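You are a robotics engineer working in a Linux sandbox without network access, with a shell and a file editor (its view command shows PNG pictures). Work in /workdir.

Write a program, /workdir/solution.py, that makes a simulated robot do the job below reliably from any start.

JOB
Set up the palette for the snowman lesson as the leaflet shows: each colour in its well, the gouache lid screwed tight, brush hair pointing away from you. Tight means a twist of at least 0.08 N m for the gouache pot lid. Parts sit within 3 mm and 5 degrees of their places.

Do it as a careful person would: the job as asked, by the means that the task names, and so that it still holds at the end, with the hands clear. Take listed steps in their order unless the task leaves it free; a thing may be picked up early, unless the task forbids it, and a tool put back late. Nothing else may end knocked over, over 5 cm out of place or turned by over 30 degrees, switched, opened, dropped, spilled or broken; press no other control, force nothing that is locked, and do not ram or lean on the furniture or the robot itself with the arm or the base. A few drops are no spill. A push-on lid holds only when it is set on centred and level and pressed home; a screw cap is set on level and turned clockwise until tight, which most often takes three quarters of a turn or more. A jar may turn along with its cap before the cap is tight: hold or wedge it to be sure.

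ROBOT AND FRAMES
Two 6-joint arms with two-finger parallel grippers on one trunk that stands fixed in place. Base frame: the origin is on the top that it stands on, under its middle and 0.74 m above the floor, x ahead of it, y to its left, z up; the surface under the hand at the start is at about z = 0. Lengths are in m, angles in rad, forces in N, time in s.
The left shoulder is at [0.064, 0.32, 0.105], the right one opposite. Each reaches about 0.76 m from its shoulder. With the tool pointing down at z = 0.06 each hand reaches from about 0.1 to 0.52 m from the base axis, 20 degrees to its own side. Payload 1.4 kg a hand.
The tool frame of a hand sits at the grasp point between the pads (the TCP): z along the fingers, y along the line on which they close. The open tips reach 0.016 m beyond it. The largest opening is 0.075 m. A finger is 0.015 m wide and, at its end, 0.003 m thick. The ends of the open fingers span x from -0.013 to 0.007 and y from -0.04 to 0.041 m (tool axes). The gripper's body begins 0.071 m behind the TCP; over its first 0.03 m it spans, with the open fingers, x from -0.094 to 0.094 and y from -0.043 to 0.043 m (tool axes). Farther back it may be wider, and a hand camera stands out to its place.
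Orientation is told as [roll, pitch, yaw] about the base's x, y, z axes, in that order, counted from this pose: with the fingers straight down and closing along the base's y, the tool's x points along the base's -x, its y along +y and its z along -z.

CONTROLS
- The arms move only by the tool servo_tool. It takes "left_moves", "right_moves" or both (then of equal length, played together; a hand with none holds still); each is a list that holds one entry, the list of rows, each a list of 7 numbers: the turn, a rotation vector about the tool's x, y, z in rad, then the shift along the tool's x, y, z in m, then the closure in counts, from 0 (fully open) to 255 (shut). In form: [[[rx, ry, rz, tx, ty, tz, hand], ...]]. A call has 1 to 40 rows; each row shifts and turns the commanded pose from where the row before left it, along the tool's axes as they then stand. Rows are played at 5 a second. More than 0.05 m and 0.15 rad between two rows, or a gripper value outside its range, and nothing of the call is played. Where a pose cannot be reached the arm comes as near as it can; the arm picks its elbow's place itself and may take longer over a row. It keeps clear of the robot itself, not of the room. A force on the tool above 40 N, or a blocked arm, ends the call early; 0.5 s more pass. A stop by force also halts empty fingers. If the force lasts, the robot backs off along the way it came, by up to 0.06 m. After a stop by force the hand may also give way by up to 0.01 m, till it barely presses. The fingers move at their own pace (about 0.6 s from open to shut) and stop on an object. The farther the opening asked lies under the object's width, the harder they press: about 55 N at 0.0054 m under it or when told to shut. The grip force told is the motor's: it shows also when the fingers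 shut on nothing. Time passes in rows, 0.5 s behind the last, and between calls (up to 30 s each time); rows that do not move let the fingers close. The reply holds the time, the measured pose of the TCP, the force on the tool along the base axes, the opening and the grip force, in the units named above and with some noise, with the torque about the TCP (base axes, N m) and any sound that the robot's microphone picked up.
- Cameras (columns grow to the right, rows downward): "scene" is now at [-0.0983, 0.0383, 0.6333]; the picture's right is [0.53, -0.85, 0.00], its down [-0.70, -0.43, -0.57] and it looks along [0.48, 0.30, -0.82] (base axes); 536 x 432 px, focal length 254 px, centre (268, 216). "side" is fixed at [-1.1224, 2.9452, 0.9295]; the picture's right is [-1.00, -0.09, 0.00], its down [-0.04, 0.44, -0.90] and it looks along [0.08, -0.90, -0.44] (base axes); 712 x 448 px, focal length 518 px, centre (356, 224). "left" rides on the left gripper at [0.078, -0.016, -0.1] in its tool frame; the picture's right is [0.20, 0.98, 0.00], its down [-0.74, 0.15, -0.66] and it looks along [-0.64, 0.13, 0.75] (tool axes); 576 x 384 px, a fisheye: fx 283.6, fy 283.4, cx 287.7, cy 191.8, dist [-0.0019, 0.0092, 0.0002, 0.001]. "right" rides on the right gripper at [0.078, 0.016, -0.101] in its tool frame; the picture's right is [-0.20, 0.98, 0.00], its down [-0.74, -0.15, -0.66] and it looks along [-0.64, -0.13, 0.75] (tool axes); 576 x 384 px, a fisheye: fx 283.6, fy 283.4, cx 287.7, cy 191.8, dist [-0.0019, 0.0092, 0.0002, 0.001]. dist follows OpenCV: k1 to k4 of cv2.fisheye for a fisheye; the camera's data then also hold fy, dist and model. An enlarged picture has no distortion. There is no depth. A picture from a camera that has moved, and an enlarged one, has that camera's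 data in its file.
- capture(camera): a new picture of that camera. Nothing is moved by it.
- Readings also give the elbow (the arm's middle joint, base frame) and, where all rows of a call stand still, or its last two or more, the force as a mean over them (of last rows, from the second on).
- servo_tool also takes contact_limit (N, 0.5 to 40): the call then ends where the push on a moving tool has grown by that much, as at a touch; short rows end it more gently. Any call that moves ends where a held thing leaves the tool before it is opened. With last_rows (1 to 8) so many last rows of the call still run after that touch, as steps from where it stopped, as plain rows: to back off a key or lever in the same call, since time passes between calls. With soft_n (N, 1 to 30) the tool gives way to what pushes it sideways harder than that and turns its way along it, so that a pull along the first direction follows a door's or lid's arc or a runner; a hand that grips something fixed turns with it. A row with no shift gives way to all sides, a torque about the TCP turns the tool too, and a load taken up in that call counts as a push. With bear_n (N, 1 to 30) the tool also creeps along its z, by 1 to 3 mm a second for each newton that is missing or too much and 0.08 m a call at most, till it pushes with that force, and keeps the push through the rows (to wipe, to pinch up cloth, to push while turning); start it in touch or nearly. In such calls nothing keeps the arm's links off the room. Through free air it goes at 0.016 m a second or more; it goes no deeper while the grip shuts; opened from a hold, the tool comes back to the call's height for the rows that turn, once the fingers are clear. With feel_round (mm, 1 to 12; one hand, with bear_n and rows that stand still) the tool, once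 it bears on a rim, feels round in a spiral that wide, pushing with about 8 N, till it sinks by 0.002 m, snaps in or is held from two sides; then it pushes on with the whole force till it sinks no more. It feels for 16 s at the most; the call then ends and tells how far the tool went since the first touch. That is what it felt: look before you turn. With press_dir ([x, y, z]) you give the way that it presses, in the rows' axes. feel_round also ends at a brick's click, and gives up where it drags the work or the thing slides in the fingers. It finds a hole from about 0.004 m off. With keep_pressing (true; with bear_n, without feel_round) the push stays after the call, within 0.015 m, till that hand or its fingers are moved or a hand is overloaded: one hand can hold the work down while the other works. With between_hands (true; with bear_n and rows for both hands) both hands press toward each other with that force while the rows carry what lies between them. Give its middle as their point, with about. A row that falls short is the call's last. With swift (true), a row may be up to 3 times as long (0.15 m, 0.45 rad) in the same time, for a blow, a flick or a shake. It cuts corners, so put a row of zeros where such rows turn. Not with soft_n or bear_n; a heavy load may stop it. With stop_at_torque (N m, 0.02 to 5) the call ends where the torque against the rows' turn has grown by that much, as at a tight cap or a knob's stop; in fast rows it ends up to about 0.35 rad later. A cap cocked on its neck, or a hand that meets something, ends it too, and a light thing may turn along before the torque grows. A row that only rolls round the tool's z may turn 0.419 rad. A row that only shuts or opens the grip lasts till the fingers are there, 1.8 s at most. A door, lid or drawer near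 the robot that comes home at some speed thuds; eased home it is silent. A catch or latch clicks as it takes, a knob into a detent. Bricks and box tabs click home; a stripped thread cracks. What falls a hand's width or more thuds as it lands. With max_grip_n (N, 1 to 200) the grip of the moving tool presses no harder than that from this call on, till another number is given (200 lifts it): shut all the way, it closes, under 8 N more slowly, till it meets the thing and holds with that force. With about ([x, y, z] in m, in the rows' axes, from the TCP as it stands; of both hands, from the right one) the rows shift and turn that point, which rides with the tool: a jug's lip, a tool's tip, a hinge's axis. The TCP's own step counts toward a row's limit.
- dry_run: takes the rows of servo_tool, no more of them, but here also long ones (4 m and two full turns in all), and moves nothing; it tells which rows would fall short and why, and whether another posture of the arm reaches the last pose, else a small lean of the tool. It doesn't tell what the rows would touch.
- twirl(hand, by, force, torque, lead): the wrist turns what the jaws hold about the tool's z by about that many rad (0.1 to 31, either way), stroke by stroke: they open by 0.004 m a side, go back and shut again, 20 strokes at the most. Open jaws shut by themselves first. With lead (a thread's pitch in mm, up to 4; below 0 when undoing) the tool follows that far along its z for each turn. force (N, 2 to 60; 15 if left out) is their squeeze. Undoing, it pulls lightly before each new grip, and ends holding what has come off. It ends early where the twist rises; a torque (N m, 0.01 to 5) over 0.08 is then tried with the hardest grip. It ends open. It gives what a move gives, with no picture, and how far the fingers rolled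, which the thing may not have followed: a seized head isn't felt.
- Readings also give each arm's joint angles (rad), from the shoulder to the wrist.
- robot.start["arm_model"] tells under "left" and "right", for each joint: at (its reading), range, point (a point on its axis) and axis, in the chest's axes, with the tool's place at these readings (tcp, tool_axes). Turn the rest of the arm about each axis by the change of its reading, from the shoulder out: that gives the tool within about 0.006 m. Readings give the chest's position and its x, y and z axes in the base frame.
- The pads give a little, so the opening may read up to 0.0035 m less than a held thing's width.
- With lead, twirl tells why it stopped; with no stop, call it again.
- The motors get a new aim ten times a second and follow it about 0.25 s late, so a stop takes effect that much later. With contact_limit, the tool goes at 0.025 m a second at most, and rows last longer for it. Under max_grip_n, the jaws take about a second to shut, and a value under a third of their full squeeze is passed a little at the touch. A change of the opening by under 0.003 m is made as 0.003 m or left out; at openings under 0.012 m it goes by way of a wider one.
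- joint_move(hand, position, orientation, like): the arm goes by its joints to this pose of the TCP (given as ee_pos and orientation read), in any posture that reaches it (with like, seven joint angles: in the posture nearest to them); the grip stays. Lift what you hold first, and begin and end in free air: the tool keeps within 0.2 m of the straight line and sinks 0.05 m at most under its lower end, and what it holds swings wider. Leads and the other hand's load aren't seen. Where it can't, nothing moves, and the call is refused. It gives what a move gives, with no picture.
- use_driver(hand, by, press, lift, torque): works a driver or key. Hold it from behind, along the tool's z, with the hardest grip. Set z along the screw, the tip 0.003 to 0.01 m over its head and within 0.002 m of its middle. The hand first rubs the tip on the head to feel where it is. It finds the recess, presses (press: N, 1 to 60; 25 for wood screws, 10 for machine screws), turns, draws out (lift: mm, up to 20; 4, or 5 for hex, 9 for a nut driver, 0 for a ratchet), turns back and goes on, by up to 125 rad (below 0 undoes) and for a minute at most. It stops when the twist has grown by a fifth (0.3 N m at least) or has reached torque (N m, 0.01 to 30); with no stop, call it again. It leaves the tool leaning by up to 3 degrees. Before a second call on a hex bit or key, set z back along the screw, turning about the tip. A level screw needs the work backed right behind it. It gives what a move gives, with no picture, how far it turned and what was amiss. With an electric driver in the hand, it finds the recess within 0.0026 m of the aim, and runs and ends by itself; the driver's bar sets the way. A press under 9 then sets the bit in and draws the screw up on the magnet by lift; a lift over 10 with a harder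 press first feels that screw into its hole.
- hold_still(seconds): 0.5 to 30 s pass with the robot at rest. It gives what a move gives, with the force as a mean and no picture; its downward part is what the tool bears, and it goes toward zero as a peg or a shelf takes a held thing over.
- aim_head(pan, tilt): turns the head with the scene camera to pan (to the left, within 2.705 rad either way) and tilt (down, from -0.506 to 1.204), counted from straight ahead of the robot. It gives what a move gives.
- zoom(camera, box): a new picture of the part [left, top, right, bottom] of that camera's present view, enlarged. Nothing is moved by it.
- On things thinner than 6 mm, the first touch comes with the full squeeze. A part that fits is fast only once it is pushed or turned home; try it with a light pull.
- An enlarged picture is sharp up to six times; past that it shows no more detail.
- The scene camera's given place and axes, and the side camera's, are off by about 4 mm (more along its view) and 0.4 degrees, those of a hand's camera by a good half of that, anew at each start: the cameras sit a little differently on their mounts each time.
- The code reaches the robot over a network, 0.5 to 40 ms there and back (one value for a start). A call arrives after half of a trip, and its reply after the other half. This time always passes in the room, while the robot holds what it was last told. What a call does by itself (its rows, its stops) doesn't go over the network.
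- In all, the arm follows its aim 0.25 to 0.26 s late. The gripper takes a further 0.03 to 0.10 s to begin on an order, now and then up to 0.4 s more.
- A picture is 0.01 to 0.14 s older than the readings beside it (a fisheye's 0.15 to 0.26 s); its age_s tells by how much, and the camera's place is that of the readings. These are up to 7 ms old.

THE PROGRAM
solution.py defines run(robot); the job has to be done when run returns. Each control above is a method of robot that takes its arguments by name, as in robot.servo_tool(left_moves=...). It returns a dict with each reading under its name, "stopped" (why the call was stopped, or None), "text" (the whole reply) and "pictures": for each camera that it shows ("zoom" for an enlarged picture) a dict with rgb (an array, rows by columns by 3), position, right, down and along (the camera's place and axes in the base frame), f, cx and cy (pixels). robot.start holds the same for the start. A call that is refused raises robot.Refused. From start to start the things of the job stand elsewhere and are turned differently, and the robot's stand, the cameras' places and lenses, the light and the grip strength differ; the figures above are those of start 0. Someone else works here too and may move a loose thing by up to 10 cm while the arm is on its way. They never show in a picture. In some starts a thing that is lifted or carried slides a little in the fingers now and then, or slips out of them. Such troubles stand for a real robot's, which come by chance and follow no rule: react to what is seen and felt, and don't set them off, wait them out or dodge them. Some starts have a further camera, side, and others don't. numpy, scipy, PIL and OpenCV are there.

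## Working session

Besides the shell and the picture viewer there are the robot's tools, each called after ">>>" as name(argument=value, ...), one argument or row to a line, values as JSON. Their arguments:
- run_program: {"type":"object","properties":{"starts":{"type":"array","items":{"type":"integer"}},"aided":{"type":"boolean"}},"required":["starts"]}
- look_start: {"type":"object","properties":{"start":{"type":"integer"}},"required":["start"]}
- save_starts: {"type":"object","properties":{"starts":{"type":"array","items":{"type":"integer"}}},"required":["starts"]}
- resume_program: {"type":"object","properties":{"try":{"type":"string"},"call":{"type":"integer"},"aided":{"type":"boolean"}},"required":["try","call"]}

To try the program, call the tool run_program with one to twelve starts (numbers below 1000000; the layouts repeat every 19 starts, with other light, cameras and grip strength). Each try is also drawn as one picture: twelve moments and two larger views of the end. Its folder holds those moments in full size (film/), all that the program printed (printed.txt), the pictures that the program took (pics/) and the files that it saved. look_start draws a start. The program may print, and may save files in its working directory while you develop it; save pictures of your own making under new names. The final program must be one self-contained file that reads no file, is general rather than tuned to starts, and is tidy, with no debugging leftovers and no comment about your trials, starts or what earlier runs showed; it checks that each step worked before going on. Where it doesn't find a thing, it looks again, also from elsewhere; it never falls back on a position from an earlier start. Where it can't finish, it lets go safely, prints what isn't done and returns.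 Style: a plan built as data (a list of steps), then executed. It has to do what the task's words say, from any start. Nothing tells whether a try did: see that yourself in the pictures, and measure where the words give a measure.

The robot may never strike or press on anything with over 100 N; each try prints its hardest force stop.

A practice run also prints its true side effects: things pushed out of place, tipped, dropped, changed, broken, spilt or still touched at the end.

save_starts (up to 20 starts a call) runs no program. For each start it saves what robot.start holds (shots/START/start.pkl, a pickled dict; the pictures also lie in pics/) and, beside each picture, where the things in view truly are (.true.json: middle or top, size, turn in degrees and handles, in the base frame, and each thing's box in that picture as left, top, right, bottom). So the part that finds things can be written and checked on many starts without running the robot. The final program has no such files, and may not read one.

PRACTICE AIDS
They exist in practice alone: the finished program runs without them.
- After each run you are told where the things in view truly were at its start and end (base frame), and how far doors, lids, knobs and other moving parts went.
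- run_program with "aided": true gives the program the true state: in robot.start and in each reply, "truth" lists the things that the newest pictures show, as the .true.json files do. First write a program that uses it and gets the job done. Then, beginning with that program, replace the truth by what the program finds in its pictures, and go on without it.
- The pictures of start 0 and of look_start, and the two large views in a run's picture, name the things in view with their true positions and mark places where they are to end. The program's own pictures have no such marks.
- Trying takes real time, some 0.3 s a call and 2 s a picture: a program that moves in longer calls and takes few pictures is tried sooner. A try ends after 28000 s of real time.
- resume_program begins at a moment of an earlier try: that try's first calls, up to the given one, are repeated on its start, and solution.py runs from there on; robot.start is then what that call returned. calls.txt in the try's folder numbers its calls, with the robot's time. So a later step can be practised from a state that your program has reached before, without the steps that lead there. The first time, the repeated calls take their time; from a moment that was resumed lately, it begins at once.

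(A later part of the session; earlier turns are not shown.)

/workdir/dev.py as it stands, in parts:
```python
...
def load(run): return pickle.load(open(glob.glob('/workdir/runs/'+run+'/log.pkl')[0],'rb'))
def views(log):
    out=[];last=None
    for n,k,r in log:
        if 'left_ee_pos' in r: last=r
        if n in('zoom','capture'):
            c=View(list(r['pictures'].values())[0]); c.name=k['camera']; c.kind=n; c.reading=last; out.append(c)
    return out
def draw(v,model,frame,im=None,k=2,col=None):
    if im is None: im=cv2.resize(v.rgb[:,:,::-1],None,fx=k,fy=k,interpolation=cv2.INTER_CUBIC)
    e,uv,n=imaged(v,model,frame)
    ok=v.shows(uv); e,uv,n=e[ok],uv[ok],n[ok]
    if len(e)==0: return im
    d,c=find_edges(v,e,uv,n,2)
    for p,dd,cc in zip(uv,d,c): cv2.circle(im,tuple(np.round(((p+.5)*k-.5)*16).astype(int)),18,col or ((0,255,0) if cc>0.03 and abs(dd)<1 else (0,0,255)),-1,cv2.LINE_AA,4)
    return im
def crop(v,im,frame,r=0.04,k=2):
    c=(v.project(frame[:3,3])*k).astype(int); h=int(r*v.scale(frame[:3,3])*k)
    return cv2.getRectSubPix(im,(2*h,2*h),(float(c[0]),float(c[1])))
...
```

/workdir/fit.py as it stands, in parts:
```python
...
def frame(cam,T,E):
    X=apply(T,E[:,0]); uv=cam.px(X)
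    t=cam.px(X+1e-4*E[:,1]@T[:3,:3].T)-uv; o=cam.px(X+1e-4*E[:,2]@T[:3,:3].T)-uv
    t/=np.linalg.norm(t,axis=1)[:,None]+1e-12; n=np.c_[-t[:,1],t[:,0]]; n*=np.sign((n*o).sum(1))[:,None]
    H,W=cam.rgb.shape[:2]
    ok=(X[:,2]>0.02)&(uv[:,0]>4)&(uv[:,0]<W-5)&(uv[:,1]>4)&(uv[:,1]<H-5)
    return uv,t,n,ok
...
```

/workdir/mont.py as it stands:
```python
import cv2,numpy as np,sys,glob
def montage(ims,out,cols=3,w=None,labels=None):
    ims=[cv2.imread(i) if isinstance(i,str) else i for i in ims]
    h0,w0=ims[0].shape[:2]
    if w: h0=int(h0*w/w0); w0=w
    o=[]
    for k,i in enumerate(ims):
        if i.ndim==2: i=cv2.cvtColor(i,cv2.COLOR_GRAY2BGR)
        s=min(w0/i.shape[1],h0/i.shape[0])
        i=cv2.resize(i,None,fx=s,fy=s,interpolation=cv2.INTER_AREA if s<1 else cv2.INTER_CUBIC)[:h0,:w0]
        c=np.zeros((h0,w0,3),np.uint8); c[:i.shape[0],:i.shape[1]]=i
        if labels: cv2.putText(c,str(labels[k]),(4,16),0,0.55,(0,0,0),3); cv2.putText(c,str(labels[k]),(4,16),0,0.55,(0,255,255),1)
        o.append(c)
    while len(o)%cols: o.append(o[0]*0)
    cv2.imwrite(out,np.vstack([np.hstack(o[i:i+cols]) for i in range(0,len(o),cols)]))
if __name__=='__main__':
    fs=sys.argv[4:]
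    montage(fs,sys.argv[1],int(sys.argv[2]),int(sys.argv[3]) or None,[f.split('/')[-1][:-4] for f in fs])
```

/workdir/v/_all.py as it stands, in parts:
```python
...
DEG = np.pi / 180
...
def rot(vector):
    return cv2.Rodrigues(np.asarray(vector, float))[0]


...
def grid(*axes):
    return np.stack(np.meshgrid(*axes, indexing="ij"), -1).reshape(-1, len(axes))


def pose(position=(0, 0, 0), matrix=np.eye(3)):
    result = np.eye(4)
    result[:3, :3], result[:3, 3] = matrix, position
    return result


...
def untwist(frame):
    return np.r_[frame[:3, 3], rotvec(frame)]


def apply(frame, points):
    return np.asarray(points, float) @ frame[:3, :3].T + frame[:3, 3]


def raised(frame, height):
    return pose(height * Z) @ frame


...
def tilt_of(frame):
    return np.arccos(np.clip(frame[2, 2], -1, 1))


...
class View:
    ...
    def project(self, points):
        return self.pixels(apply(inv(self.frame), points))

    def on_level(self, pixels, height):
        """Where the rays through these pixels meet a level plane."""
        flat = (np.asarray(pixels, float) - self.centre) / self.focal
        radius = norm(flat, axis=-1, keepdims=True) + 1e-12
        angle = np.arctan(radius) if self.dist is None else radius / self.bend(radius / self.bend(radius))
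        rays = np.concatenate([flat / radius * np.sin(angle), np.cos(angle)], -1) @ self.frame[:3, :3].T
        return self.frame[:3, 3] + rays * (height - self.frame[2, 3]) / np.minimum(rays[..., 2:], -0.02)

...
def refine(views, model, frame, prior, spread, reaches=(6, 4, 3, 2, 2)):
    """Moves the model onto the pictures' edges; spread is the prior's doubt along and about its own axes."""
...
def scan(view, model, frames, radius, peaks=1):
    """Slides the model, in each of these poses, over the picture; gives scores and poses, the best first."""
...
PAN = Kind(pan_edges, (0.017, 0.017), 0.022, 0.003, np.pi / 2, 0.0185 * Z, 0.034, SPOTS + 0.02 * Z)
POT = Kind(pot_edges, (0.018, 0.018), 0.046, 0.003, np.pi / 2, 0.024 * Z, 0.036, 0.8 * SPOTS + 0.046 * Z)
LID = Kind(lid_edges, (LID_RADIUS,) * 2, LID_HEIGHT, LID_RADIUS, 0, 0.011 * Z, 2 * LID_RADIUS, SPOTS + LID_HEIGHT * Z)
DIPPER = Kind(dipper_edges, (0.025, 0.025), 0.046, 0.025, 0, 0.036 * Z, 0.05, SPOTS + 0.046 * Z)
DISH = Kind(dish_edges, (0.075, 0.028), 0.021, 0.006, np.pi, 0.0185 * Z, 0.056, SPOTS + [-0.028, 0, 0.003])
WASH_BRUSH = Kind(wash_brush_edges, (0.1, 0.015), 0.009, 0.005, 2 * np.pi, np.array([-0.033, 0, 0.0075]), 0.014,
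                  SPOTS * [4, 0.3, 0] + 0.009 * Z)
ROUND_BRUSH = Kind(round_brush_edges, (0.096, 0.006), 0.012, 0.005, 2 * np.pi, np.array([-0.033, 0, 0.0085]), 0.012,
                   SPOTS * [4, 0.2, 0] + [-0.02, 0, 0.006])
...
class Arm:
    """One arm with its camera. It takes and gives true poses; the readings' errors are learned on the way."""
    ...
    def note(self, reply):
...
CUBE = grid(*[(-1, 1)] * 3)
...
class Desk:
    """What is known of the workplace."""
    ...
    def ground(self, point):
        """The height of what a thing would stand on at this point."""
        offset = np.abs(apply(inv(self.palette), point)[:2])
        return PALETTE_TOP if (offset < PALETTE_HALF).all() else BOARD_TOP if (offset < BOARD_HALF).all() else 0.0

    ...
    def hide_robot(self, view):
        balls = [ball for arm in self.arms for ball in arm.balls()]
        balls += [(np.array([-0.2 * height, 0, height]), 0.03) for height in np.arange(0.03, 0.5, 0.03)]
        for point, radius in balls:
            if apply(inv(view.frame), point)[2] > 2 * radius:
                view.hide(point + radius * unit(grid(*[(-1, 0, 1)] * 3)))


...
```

View /workdir/v/a.png

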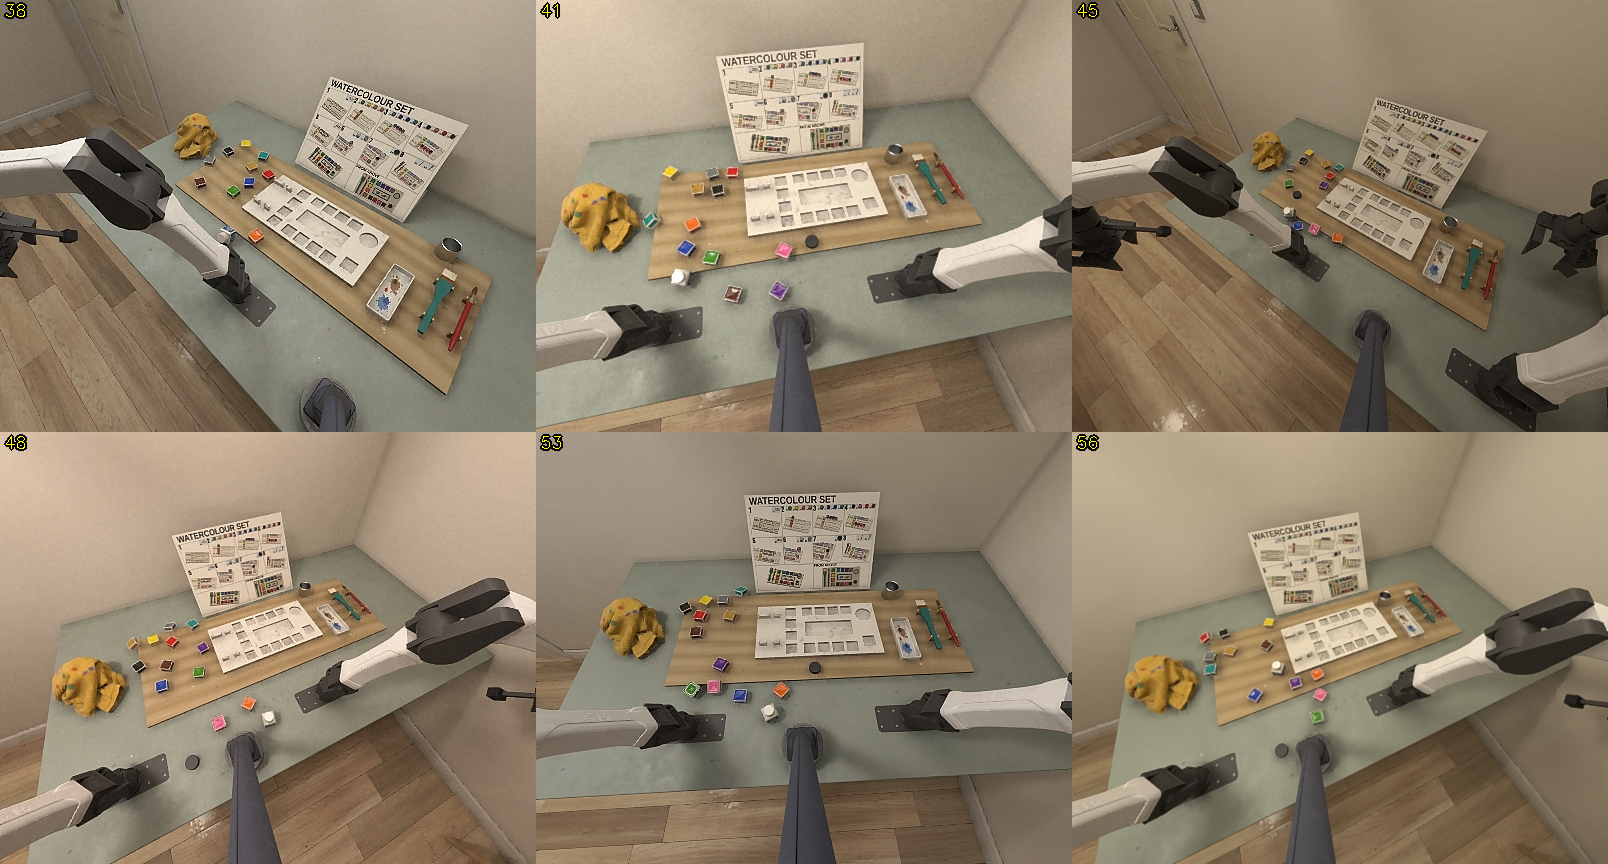

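View /workdir/v/b.png

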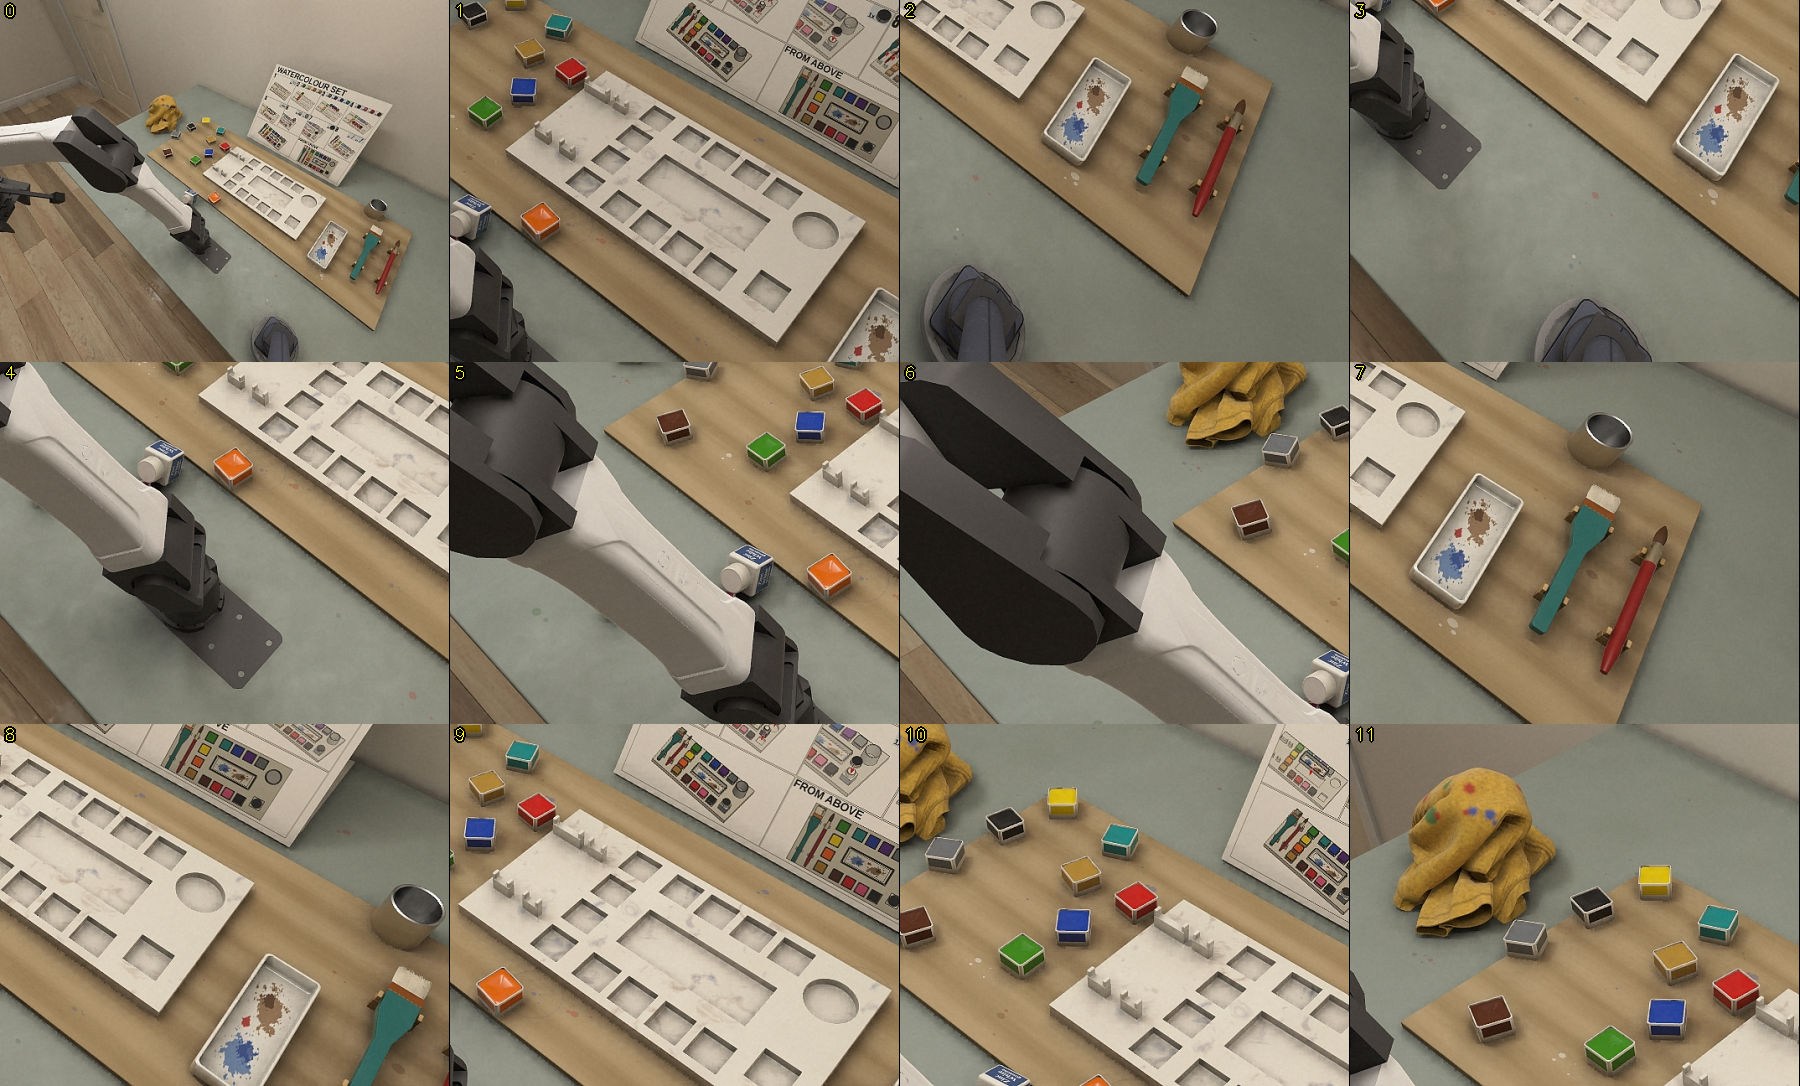

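```bash
cd /workdir && cat > src/f_finding.py <<'E'
# ------------------------------------------------------------ finding things

Sighting = namedtuple("Sighting", "kind frame score colour")


def stances(kind, tilts):
    """Rotations to try: level, or tipped by these angles over one of its edges."""
    step = min(10 * DEG, 0.009 / kind.half[0])
    turns = []
    for tilt in tilts:
        span = kind.period if tilt % np.pi == 0 else 2 * np.pi
        turns += [rot(yaw * Z) @ rot(tilt * X) for yaw in np.linspace(0, span, max(1, round(span / step)), False)]
    return turns


def resting(desk, kind, point, turn):
    """The pose with this rotation in which a thing would rest over this point."""
    corners = (CUBE * [*kind.half, kind.height / 2]) @ turn.T
    middle = np.r_[point[:2], desk.ground(point) - corners[:, 2].min()]
    return pose(middle - turn[:, 2] * kind.height / 2, turn)
E
cat > t10.py <<'E'
from dev import *
import time,pickle,sys
T=pickle.load(open('truth.pkl','rb'))
class Fake:
    def __init__(s,start): s.start=start
def setup(s):
    log=load('010_start%d'%s); vs=views(log); P=pickle.load(open('runs/010_start%d/extra.pkl'%s,'rb'))['P']
    arms=[Arm(Fake(log[0][2]),side) for side in('left','right')]
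    for a in arms: a.note(vs[0].reading)
    desk=Desk(P,[],arms)
    f=refine([vs[1]],palette_edges,P,P,[.02,.02,.01,.02,.02,.05],(12,8,5,3,2,2))
    print('palette',round(f.score,2),(untwist(inv(P)@f.frame)*1e3).round(1))
    corr=P@inv(f.frame)
    for v in vs: v.frame=corr@v.frame; desk.hide_robot(v)
    return desk,vs
if __name__=='__main__':
  for s in map(int,sys.argv[1:]):
    desk,vs=setup(s); tiles=vs[1:]
    for kind,name in((PAN,'pan'),(POT,'pot'),(LID,'lid'),(DIPPER,'dip'),(DISH,'dish'),(WASH_BRUSH,'wash'),(ROUND_BRUSH,'round')):
        t=time.time(); out=[]
        for c in grid(np.arange(-.35,.2,.1),np.arange(-.45,.56,.1) if name in('pan','pot','lid','dip') else (-.45,-.35,-.25),(0,)):
            p=apply(desk.palette,c); v=min(tiles,key=lambda v:np.abs((v.project(p)-v.size/2)/v.size).max())
            m=scan(v,kind.edges,[resting(desk,kind,p,r) for r in stances(kind,[0])],0.06,3)
            out+=[(a,b,v) for a,b in m]
        out.sort(key=lambda x:-x[0]); keep=[]
        for a,b,v in out:
            if all(norm(b[:2,3]-k[1][:2,3])>0.025 for k in keep): keep.append((a,b,v))
            if len(keep)>(17 if name=='pan' else 3): break
        t1=time.time()
        r=[refine([v],kind.edges,b,b,[.01,.01,.005,.2,.2,.2],(5,4,3,2,2)) for a,b,v in keep]
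        def near(b):
            n,d=min(((n,norm(np.array(x['centre'][:2])-b[:2,3])) for n,x in T[s%19].items()),key=lambda x:x[1]); return n[:4] if d<.02 else '-'
        print(name,'%.1f %.1f'%(t1-t,time.time()-t1),' '.join('%s:%.2f/%.2f'%(near(b),a,f.score) for (a,b,v),f in zip(keep,r)))
E
python3 t10.py 38 41 45
```

```text
palette 0.98 [-2.5 -3.1  2.3  1.1 -1.2 -0.1]
pan 1.3 0.1 coba:0.97/0.83 lemo:0.95/0.76 grey:0.94/0.85 oran:0.93/0.92 sien:0.92/0.80 turq:0.91/0.86 leaf:0.91/0.86 blac:0.91/0.77 ochr:0.88/0.82 red :0.87/0.81 -:0.66/0.52 -:0.65/0.53 -:0.63/0.48 -:0.63/0.43 -:0.62/0.38 -:0.62/0.46 -:0.61/0.36 -:0.59/0.28
pot 0.4 0.0 -:0.77/0.57 oran:0.69/0.37 -:0.69/0.34 -:0.68/0.36
lid 0.1 0.0 leaf:0.79/0.54 blac:0.78/0.49 sien:0.77/0.47 turq:0.77/0.49
dip 0.1 0.0 stee:0.90/0.84 -:0.73/0.51 -:0.71/0.48 mixi:0.71/0.47
dish 0.2 0.0 mixi:0.95/0.98 -:0.67/0.61 -:0.59/0.50 -:0.58/0.60
wash 0.5 0.0 teal:0.80/0.44 -:0.68/0.41 -:0.67/0.41 -:0.64/0.47
round 1.0 0.0 -:0.89/0.72 -:0.78/0.59 -:0.78/0.61 -:0.78/0.63
palette 0.98 [ 0.1 -1.8 -2.3 -1.8  5.8 -1.1]
pan 1.3 0.1 coba:0.95/0.87 leaf:0.95/0.88 rose:0.94/0.84 red :0.94/0.79 sien:0.93/0.82 grey:0.93/0.81 viol:0.92/0.89 lemo:0.91/0.74 ochr:0.90/0.83 blac:0.89/0.79 oran:0.86/0.82 -:0.72/0.39 turq:0.68/0.65 -:0.65/0.50 -:0.64/0.33 -:0.63/0.51 -:0.62/0.35 -:0.62/0.36
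pot 0.4 0.0 viol:0.85/0.51 squa:0.84/0.41 sien:0.77/0.49 leaf:0.74/0.37
lid 0.1 0.0 -:0.98/0.92 viol:0.79/0.56 sien:0.74/0.43 blac:0.74/0.43
dip 0.1 0.0 stee:0.94/0.87 viol:0.76/0.42 -:0.69/0.44 -:0.67/0.43
dish 0.3 0.0 mixi:0.98/0.95 -:0.69/0.30 -:0.64/0.73 -:0.64/0.26
wash 0.6 0.0 teal:0.86/0.78 mixi:0.72/0.40 -:0.71/0.41 -:0.70/0.32
round 1.0 0.0 -:0.90/0.83 -:0.76/0.56 -:0.76/0.60 -:0.76/0.56
palette 0.98 [ 1.3  0.1 -8.5  8.7  4.2  2.1]
pan 1.4 0.1 -:0.95/0.82 leaf:0.94/0.85 turq:0.93/0.85 viol:0.93/0.87 -:0.92/0.82 red :0.92/0.85 -:0.90/0.71 ochr:0.90/0.85 oran:0.90/0.84 rose:0.79/0.66 coba:0.72/0.76 -:0.67/0.33 -:0.67/0.50 -:0.66/0.37 -:0.64/0.41 -:0.63/0.48 -:0.62/0.42 -:0.62/0.42
pot 0.5 0.0 squa:0.77/0.54 oran:0.75/0.41 -:0.74/0.59 -:0.73/0.49
lid 0.1 0.0 -:0.96/0.94 squa:0.77/0.49 blac:0.75/0.49 turq:0.75/0.53
dip 0.1 0.0 stee:0.86/0.76 -:0.67/0.49 oran:0.67/0.42 -:0.67/0.45
dish 0.3 0.0 mixi:0.99/0.92 -:0.65/0.49 -:0.62/0.58 -:0.55/0.33
wash 0.6 0.0 teal:0.76/0.46 -:0.69/0.57 -:0.67/0.51 -:0.66/0.53
round 1.1 0.0 -:0.87/0.73 -:0.79/0.63 -:0.77/0.51 -:0.76/0.46
```

```bash
cd /workdir && cat > t11.py <<'E'
from t10 import *
ims=[];lab=[]
for s in (41,45,48,53):
    desk,vs=setup(s); tiles=vs[1:]
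    for kind,name,tn in((POT,'pot','square gouache pot'),(WASH_BRUSH,'wash','teal wash brush'),(ROUND_BRUSH,'round','teal wash brush')):
        p=np.array(T[s%19][tn]['centre'])-([0,.055,0] if name=='round' else 0)
        v=min(tiles,key=lambda v:np.abs((v.project(p)-v.size/2)/v.size).max())
        m=scan(v,kind.edges,[raised(resting(desk,kind,p,r),0.016*(name!='pot')) for r in stances(kind,[0,.3] if name=='pot' else [0])],0.015,1)
        f=max((refine([v],kind.edges,b,b,[.01,.01,.005,.2,.2,.2],(5,4,3,2,2)) for a,b in m[:5]),key=lambda f:f.score)
        k=8 if name=='pot' else 3
        ims.append(crop(v,draw(v,kind.edges,f.frame,k=k),f.frame@pose(kind.height/2*Z),.04 if name=='pot' else .11,k)); lab.append('%.2f %.2f'%(m[0][0],f.score))
        print(name,(untwist(f.frame)*1e3).round(1),T[s%19][tn])
montage(ims,'v/a.png',3,450,lab)
E
python3 t11.py
```

```text
palette 0.98 [ 0.1 -1.8 -2.3 -1.8  5.8 -1.1]
pot [  165.7   246.9     5.    303.2  -148.5 -1868.8] {'name': 'square gouache pot', 'centre': [0.163, 0.244, 0.028], 'size': [0.036, 0.036, 0.046], 'yaw': -20.0, 'tilt': 16, 'foot_top_z': [0.0, 0.056]}
wash [ 352.4 -475.    22.4   29.2   -8.1   13.6] {'name': 'teal wash brush', 'centre': [0.349, -0.475, 0.029], 'size': [0.198, 0.03, 0.009], 'yaw': 0.0, 'tilt': 0, 'foot_top_z': [0.025, 0.034]}
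round [ 351.  -532.9   23.3    1.7    5.8    2.6] {'name': 'teal wash brush', 'centre': [0.349, -0.475, 0.029], 'size': [0.198, 0.03, 0.009], 'yaw': 0.0, 'tilt': 0, 'foot_top_z': [0.025, 0.034]}
palette 0.98 [ 1.3  0.1 -8.5  8.7  4.2  2.1]
pot [  179.6   456.8     4.2   199.   -294.6 -1081.9] {'name': 'square gouache pot', 'centre': [0.168, 0.444, 0.029], 'size': [0.036, 0.036, 0.046], 'yaw': 116.0, 'tilt': 19, 'foot_top_z': [-0.001, 0.059], 'box': [33, 20, 118, 101]}
wash [ 349.1 -166.3   25.4    1.9   -0.5   -8.3] {'name': 'teal wash brush', 'centre': [0.349, -0.175, 0.029], 'size': [0.198, 0.03, 0.009], 'yaw': 0.0, 'tilt': 0, 'foot_top_z': [0.025, 0.034]}
round [ 348.4 -225.9   24.8   15.5    8.8   -6.5] {'name': 'teal wash brush', 'centre': [0.349, -0.175, 0.029], 'size': [0.198, 0.03, 0.009], 'yaw': 0.0, 'tilt': 0, 'foot_top_z': [0.025, 0.034]}
palette 0.98 [-1.8 -2.  -1.7  0.5  1.1 -3.2]
pot [  57.1  -97.9    0.4   20.5   -4.2 -120.6] {'name': 'square gouache pot', 'centre': [0.053, -0.095, 0.023], 'size': [0.036, 0.036, 0.046], 'yaw': -99.0, 'tilt': 0, 'foot_top_z': [0.0, 0.046]}
wash [ 357.6 -578.8   23.7   19.2   -4.9   10.3] {'name': 'teal wash brush', 'centre': [0.349, -0.575, 0.029], 'size': [0.198, 0.03, 0.009], 'yaw': 0.0, 'tilt': 0, 'foot_top_z': [0.025, 0.034]}
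round [ 357.5 -638.1   22.8    2.5    5.3    1.3] {'name': 'teal wash brush', 'centre': [0.349, -0.575, 0.029], 'size': [0.198, 0.03, 0.009], 'yaw': 0.0, 'tilt': 0, 'foot_top_z': [0.025, 0.034]}
palette 0.97 [-6.5 -0.3  6.4 -1.4 -6.4 -0.3]
pot [  100.2    78.8     1.3    61.5   -56.  -1157.2] {'name': 'square gouache pot', 'centre': [0.085, 0.081, 0.023], 'size': [0.036, 0.036, 0.046], 'yaw': 115.0, 'tilt': 0, 'foot_top_z': [0.0, 0.046]}
wash [ 365.7 -427.8   23.4    6.9   -7.5    9.3] {'name': 'teal wash brush', 'centre': [0.349, -0.425, 0.029], 'size': [0.198, 0.03, 0.009], 'yaw': 0.0, 'tilt': 0, 'foot_top_z': [0.025, 0.034]}
round [ 365.3 -487.1   22.9    4.9    5.2    2.6] {'name': 'teal wash brush', 'centre': [0.349, -0.425, 0.029], 'size': [0.198, 0.03, 0.009], 'yaw': 0.0, 'tilt': 0, 'foot_top_z': [0.025, 0.034]}
```

View /workdir/v/a.png

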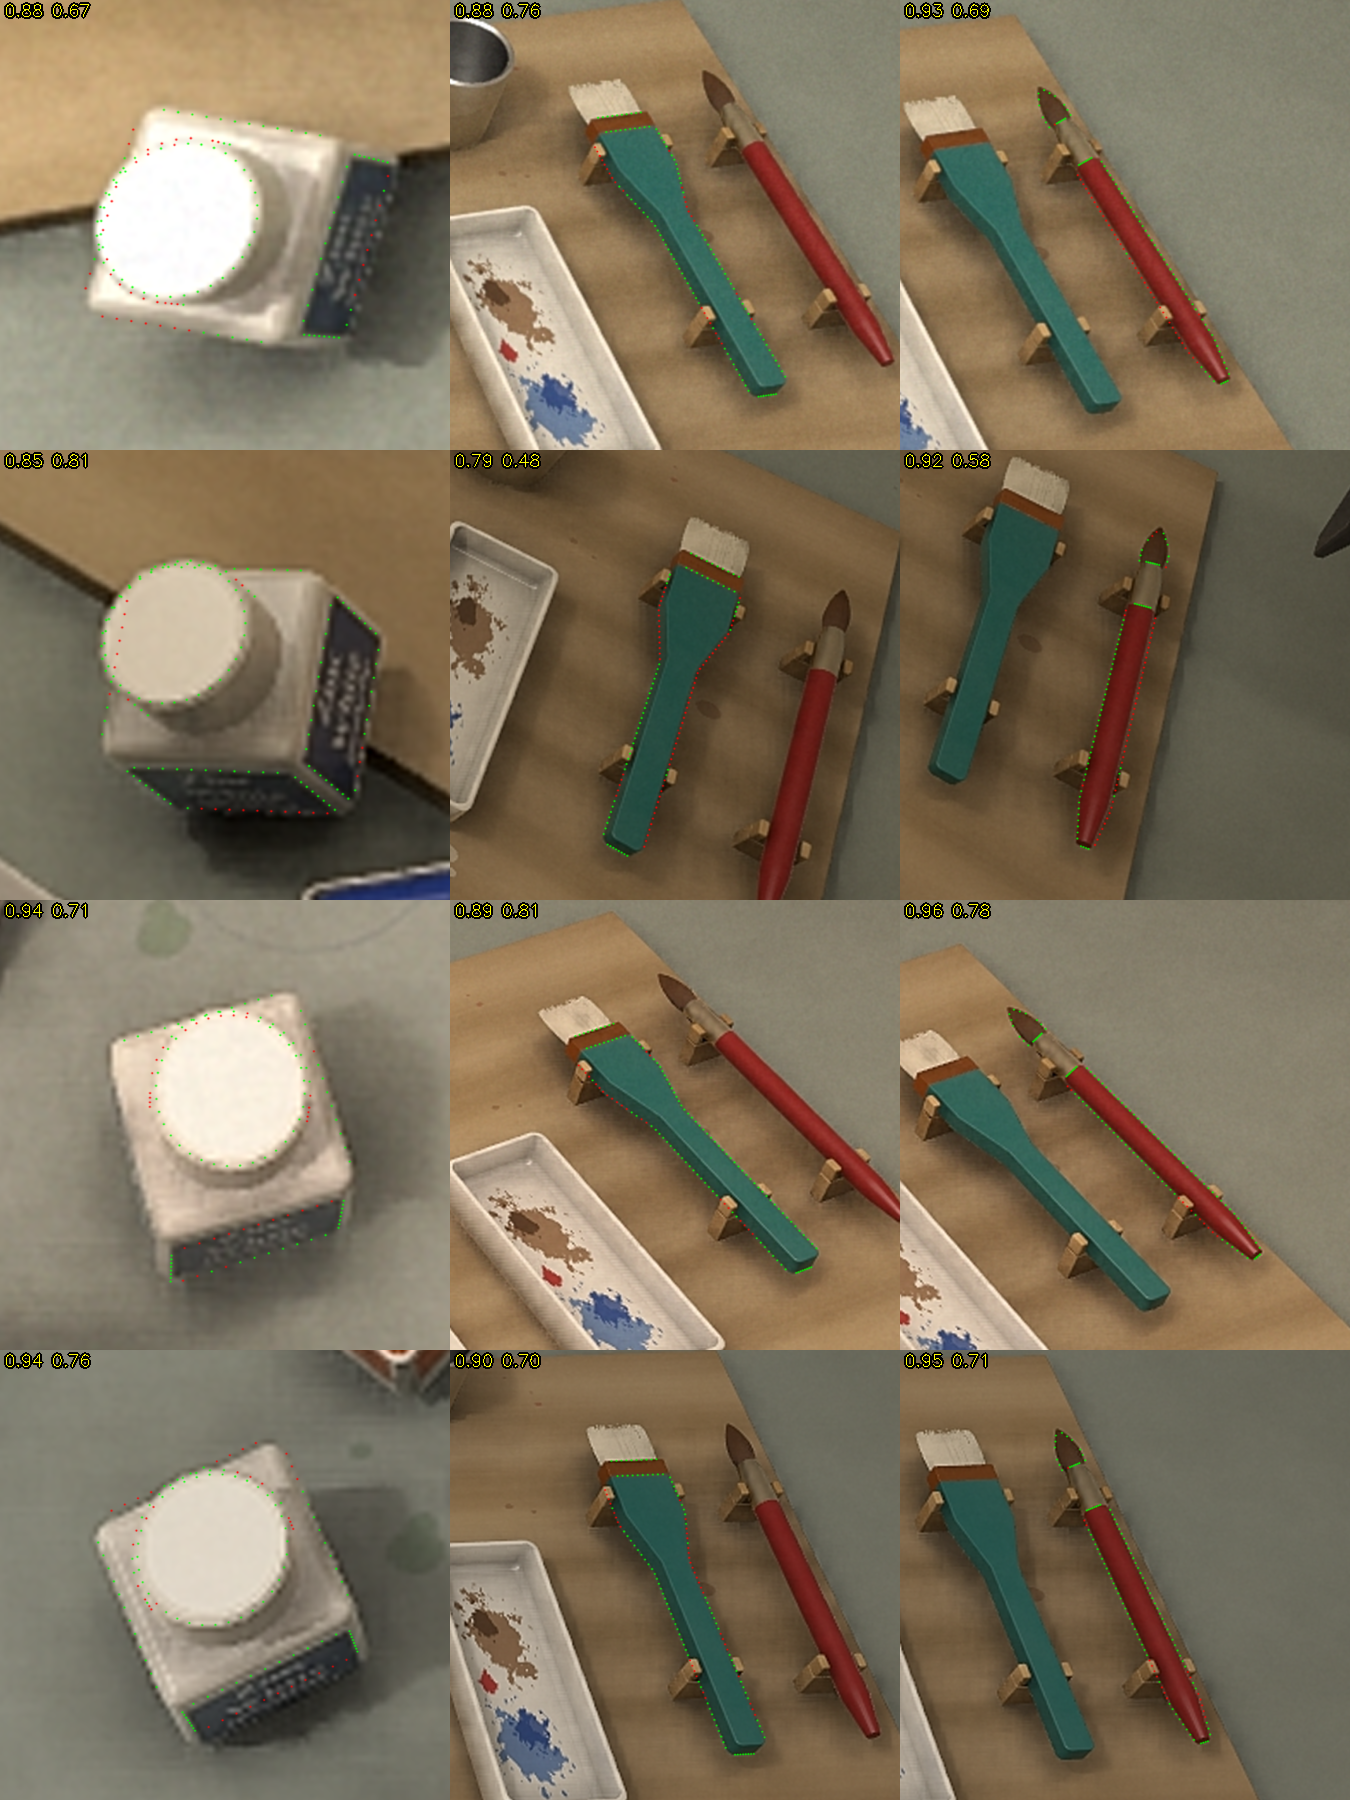

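```bash
cd /workdir && cat dims.py && cat > t12.py <<'E'
from dev import *
import pickle
ex=pickle.load(open('runs/009_start2/extra.pkl','rb')); sh=ex['shots']
print([(i,s[0],s[1]) for i,s in enumerate(sh)])
ims=[sh[i][2].rgb[:,:,::-1].copy() for i in (16,17,18,19,20,21,22,3,4)]
montage(ims,'v/a.png',3,576)
E
python3 t12.py
```

```text
from dev import *
def bundle(views,frames,model,p0,sp,shared=True,doubt=(1*MM,0.5*DEG),reach=(8,5,4,3,3),level=None):
    """model(p)->model fn; one world pose per view, tied together by a prior"""
    p=np.array(p0,float); p0=p.copy(); frames=list(frames)
    for R in reach:
        obs=[]
        for v,F in zip(views,frames):
            eye=apply(inv(F),v.frame[:3,3]); E=model(p)(eye); E0=facing(E,eye)
            e,uv,n=imaged(v,lambda _:E,F); idx=[np.where((np.abs(E-x).reshape(len(E),-1).max(1)<1e-12))[0][0] for x in e]
            o,c=find_edges(v,e,uv,n,R); obs.append((eye,idx,uv+o[:,None]*n,n,np.minimum(c/.06,1)))
        N=len(p)
        def res(x):
            r=[(x[:N]-p0)/sp]; Fs=[F@twist(x[N+6*j:N+6*j+6]*[1e-3,1e-3,1e-3,.01,.01,.01]) for j,F in enumerate(frames)]
            for v,F,(eye,idx,aim,n,tr) in zip(views,Fs,obs):
                E=model(x[:N])(eye)
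                r.append(((v.project(apply(F,E[idx,0]))-aim)*n).sum(1)*tr/(0.25*R))
                if shared: r.append(untwist(inv(Fs[0])@F)/np.repeat(doubt,3)*2)
                if level: r.append(F[:2,2]/level*2)
            return np.concatenate(r)
        r=least_squares(res,np.r_[p,np.zeros(6*len(views))],loss='cauchy',max_nfev=12); x=r.x; p=x[:N]
        frames=[F@twist(x[N+6*j:N+6*j+6]*[1e-3,1e-3,1e-3,.01,.01,.01]) for j,F in enumerate(frames)]
    sd=np.sqrt(np.diag(np.linalg.pinv(r.jac.T@r.jac)))[:N]
    print(' '.join(f'{a:.2f}({b:.2f})' for a,b in zip(p,sd)))
    for F in frames: print('   ',(F[:3,3]*1e3).round(1),round(yaw_of(F)/DEG,1),round(tilt_of(F)/DEG,1))
    return p,frames
def start(views,model,p,yaws,rad=0.02):
    out=[]
    for v in views:
        c=scan(v,model,[pose(np.array(p)+dz*Z,rot(a*Z)) for a in np.array(yaws)*DEG for dz in(-.003,0,.003)],rad)
        out.append(max((refine([v],model,k,k,[.02]*3+[.03,.03,.2],(10,8,6,4,3)) for k in c),key=lambda f:f.score).frame)
    return out
def fixed_line(a,b,dark=NOWHERE,face=NOWHERE,n=12):
    return line(a,b,dark,face,step=norm(np.array(b)-a)/(n+.5))
def fixed_rect(c,a,b,o,face=NOWHERE,corner=0,n=10):
    return np.concatenate([fixed_line(c+h-(q-corner*unit(q)),c+h+(q-corner*unit(q)),o*unit(h),face,n) for h,q in((a,b),(-a,b),(b,a),(-b,a))])
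[(0, 'dish', 'right'), (1, 'dish', 'right'), (2, 'dish', 'right'), (3, 'dipper', 'right'), (4, 'dipper', 'right'), (5, 'brushes', 'right'), (6, 'brushes', 'right'), (7, 'brushes', 'right'), (8, 'brushes', 'right'), (9, 'cradle', 'right'), (10, 'cradle', 'right'), (11, 'cradle', 'right'), (12, 'cradle', 'right'), (13, 'rose', 'right'), (14, 'rose', 'right'), (15, 'rose', 'right'), (16, 'lid', 'left'), (17, 'lid', 'left'), (18, 'lid', 'left'), (19, 'pot', 'left'), (20, 'pot', 'left'), (21, 'pot', 'left'), (22, 'pot', 'left')]
```

View /workdir/v/a.png

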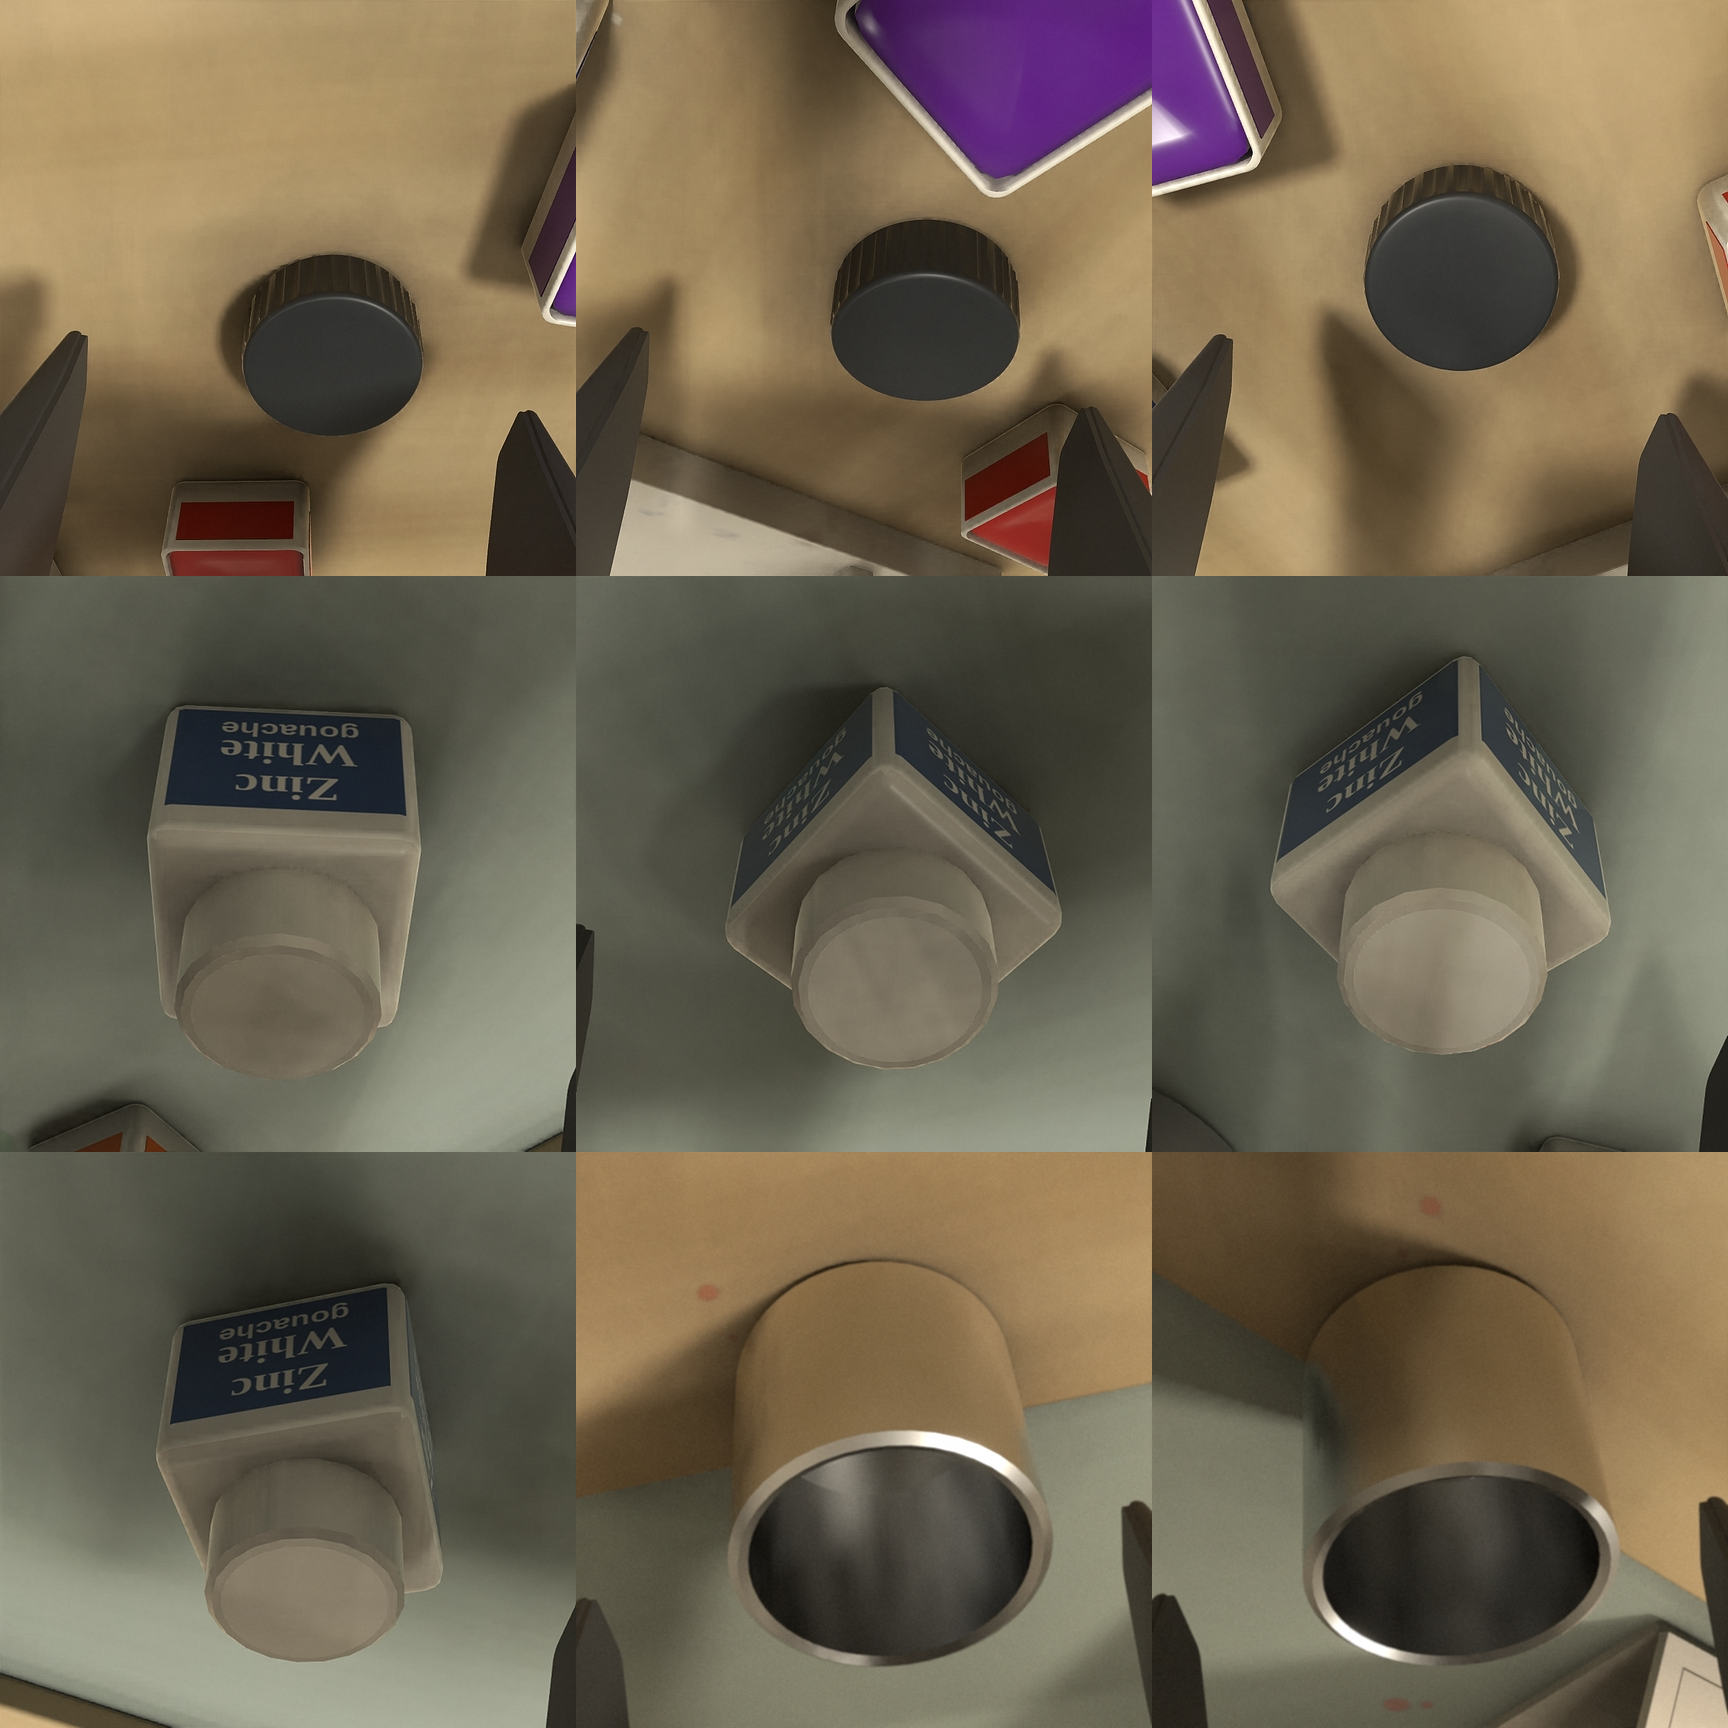

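```bash
cd /workdir && cat > t12.py <<'E'
from dev import *
import pickle
T=pickle.load(open('truth.pkl','rb'))[2]
ex=pickle.load(open('runs/009_start2/extra.pkl','rb')); sh=ex['shots']
ims=[];lab=[]
for i,kind,tn in [(16,LID,None),(17,LID,None),(19,POT,'square gouache pot'),(20,POT,'square gouache pot'),(22,POT,'square gouache pot'),(3,DIPPER,'steel dipper'),(4,DIPPER,'steel dipper'),(13,PAN,'rose paint pan'),(14,PAN,'rose paint pan')]:
    v=sh[i][2]; v.spread={}
    p=v.on_level(v.size/2,0.02) if tn is None else np.array(T[tn]['centre'])
    z=0.009 if tn is None else T[tn]['foot_top_z'][0]
    m=scan(v,kind.edges,[pose((p[0],p[1],z+dz),r) for r in stances(kind,[0]) for dz in(-.004,0,.004)],0.02,1)
    f=max((refine([v],kind.edges,b,b,[.01,.01,.005,.1,.1,.2],(12,8,6,4,3,2)) for a,b in m[:5]),key=lambda f:f.score)
    ims.append(crop(v,draw(v,kind.edges,f.frame,k=2),f.frame@pose(kind.height/2*Z),.036,2)); lab.append('%.2f %.2f'%(m[0][0],f.score))
    print(i,(f.frame[:3,3]*1e3).round(1),round(tilt_of(f.frame)/DEG,1),(p*1e3).round(),z,(np.sqrt(np.diag(f.covariance))*1e3).round(2))
montage(ims,'v/a.png',3,560,lab)
E
python3 t12.py
```

```text
16 [359.7 164.6  12.6] 0.6 [345. 158.  20.] 0.009 [  0.33   0.11   0.36  10.41   7.38 200.  ]
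17 [360.5 165.7  13.1] 0.6 [347. 165.  20.] 0.009 [  0.22   0.3    0.31   7.42   7.86 200.  ]
19 [ 80.7 107.4   6.1] 1.7 [ 81. 109.  23.] 0.0 [0.12 0.14 0.19 2.76 3.27 3.82]
20 [ 82.3 111.7   3.9] 1.2 [ 81. 109.  23.] 0.0 [0.15 0.11 0.2  3.12 3.39 2.64]
22 [ 83.5 113.4   3.5] 0.6 [ 81. 109.  23.] 0.0 [0.17 0.16 0.2  3.42 2.8  6.87]
3 [ 507.9 -427.4   12.8] 0.2 [ 508. -430.   32.] 0.009 [  0.19   0.07   0.12   1.73   2.51 200.  ]
4 [ 507.7 -427.4   12.9] 0.1 [ 508. -430.   32.] 0.009 [  0.15   0.14   0.12   2.02   2.04 200.  ]
13 [206.8  56.5  14. ] 0.5 [209.  52.  20.] 0.009 [0.11 0.16 0.17 6.39 2.28 3.45]
14 [206.8  56.8  13.7] 0.6 [209.  52.  20.] 0.009 [0.14 0.1  0.14 2.28 2.36 2.32]
```

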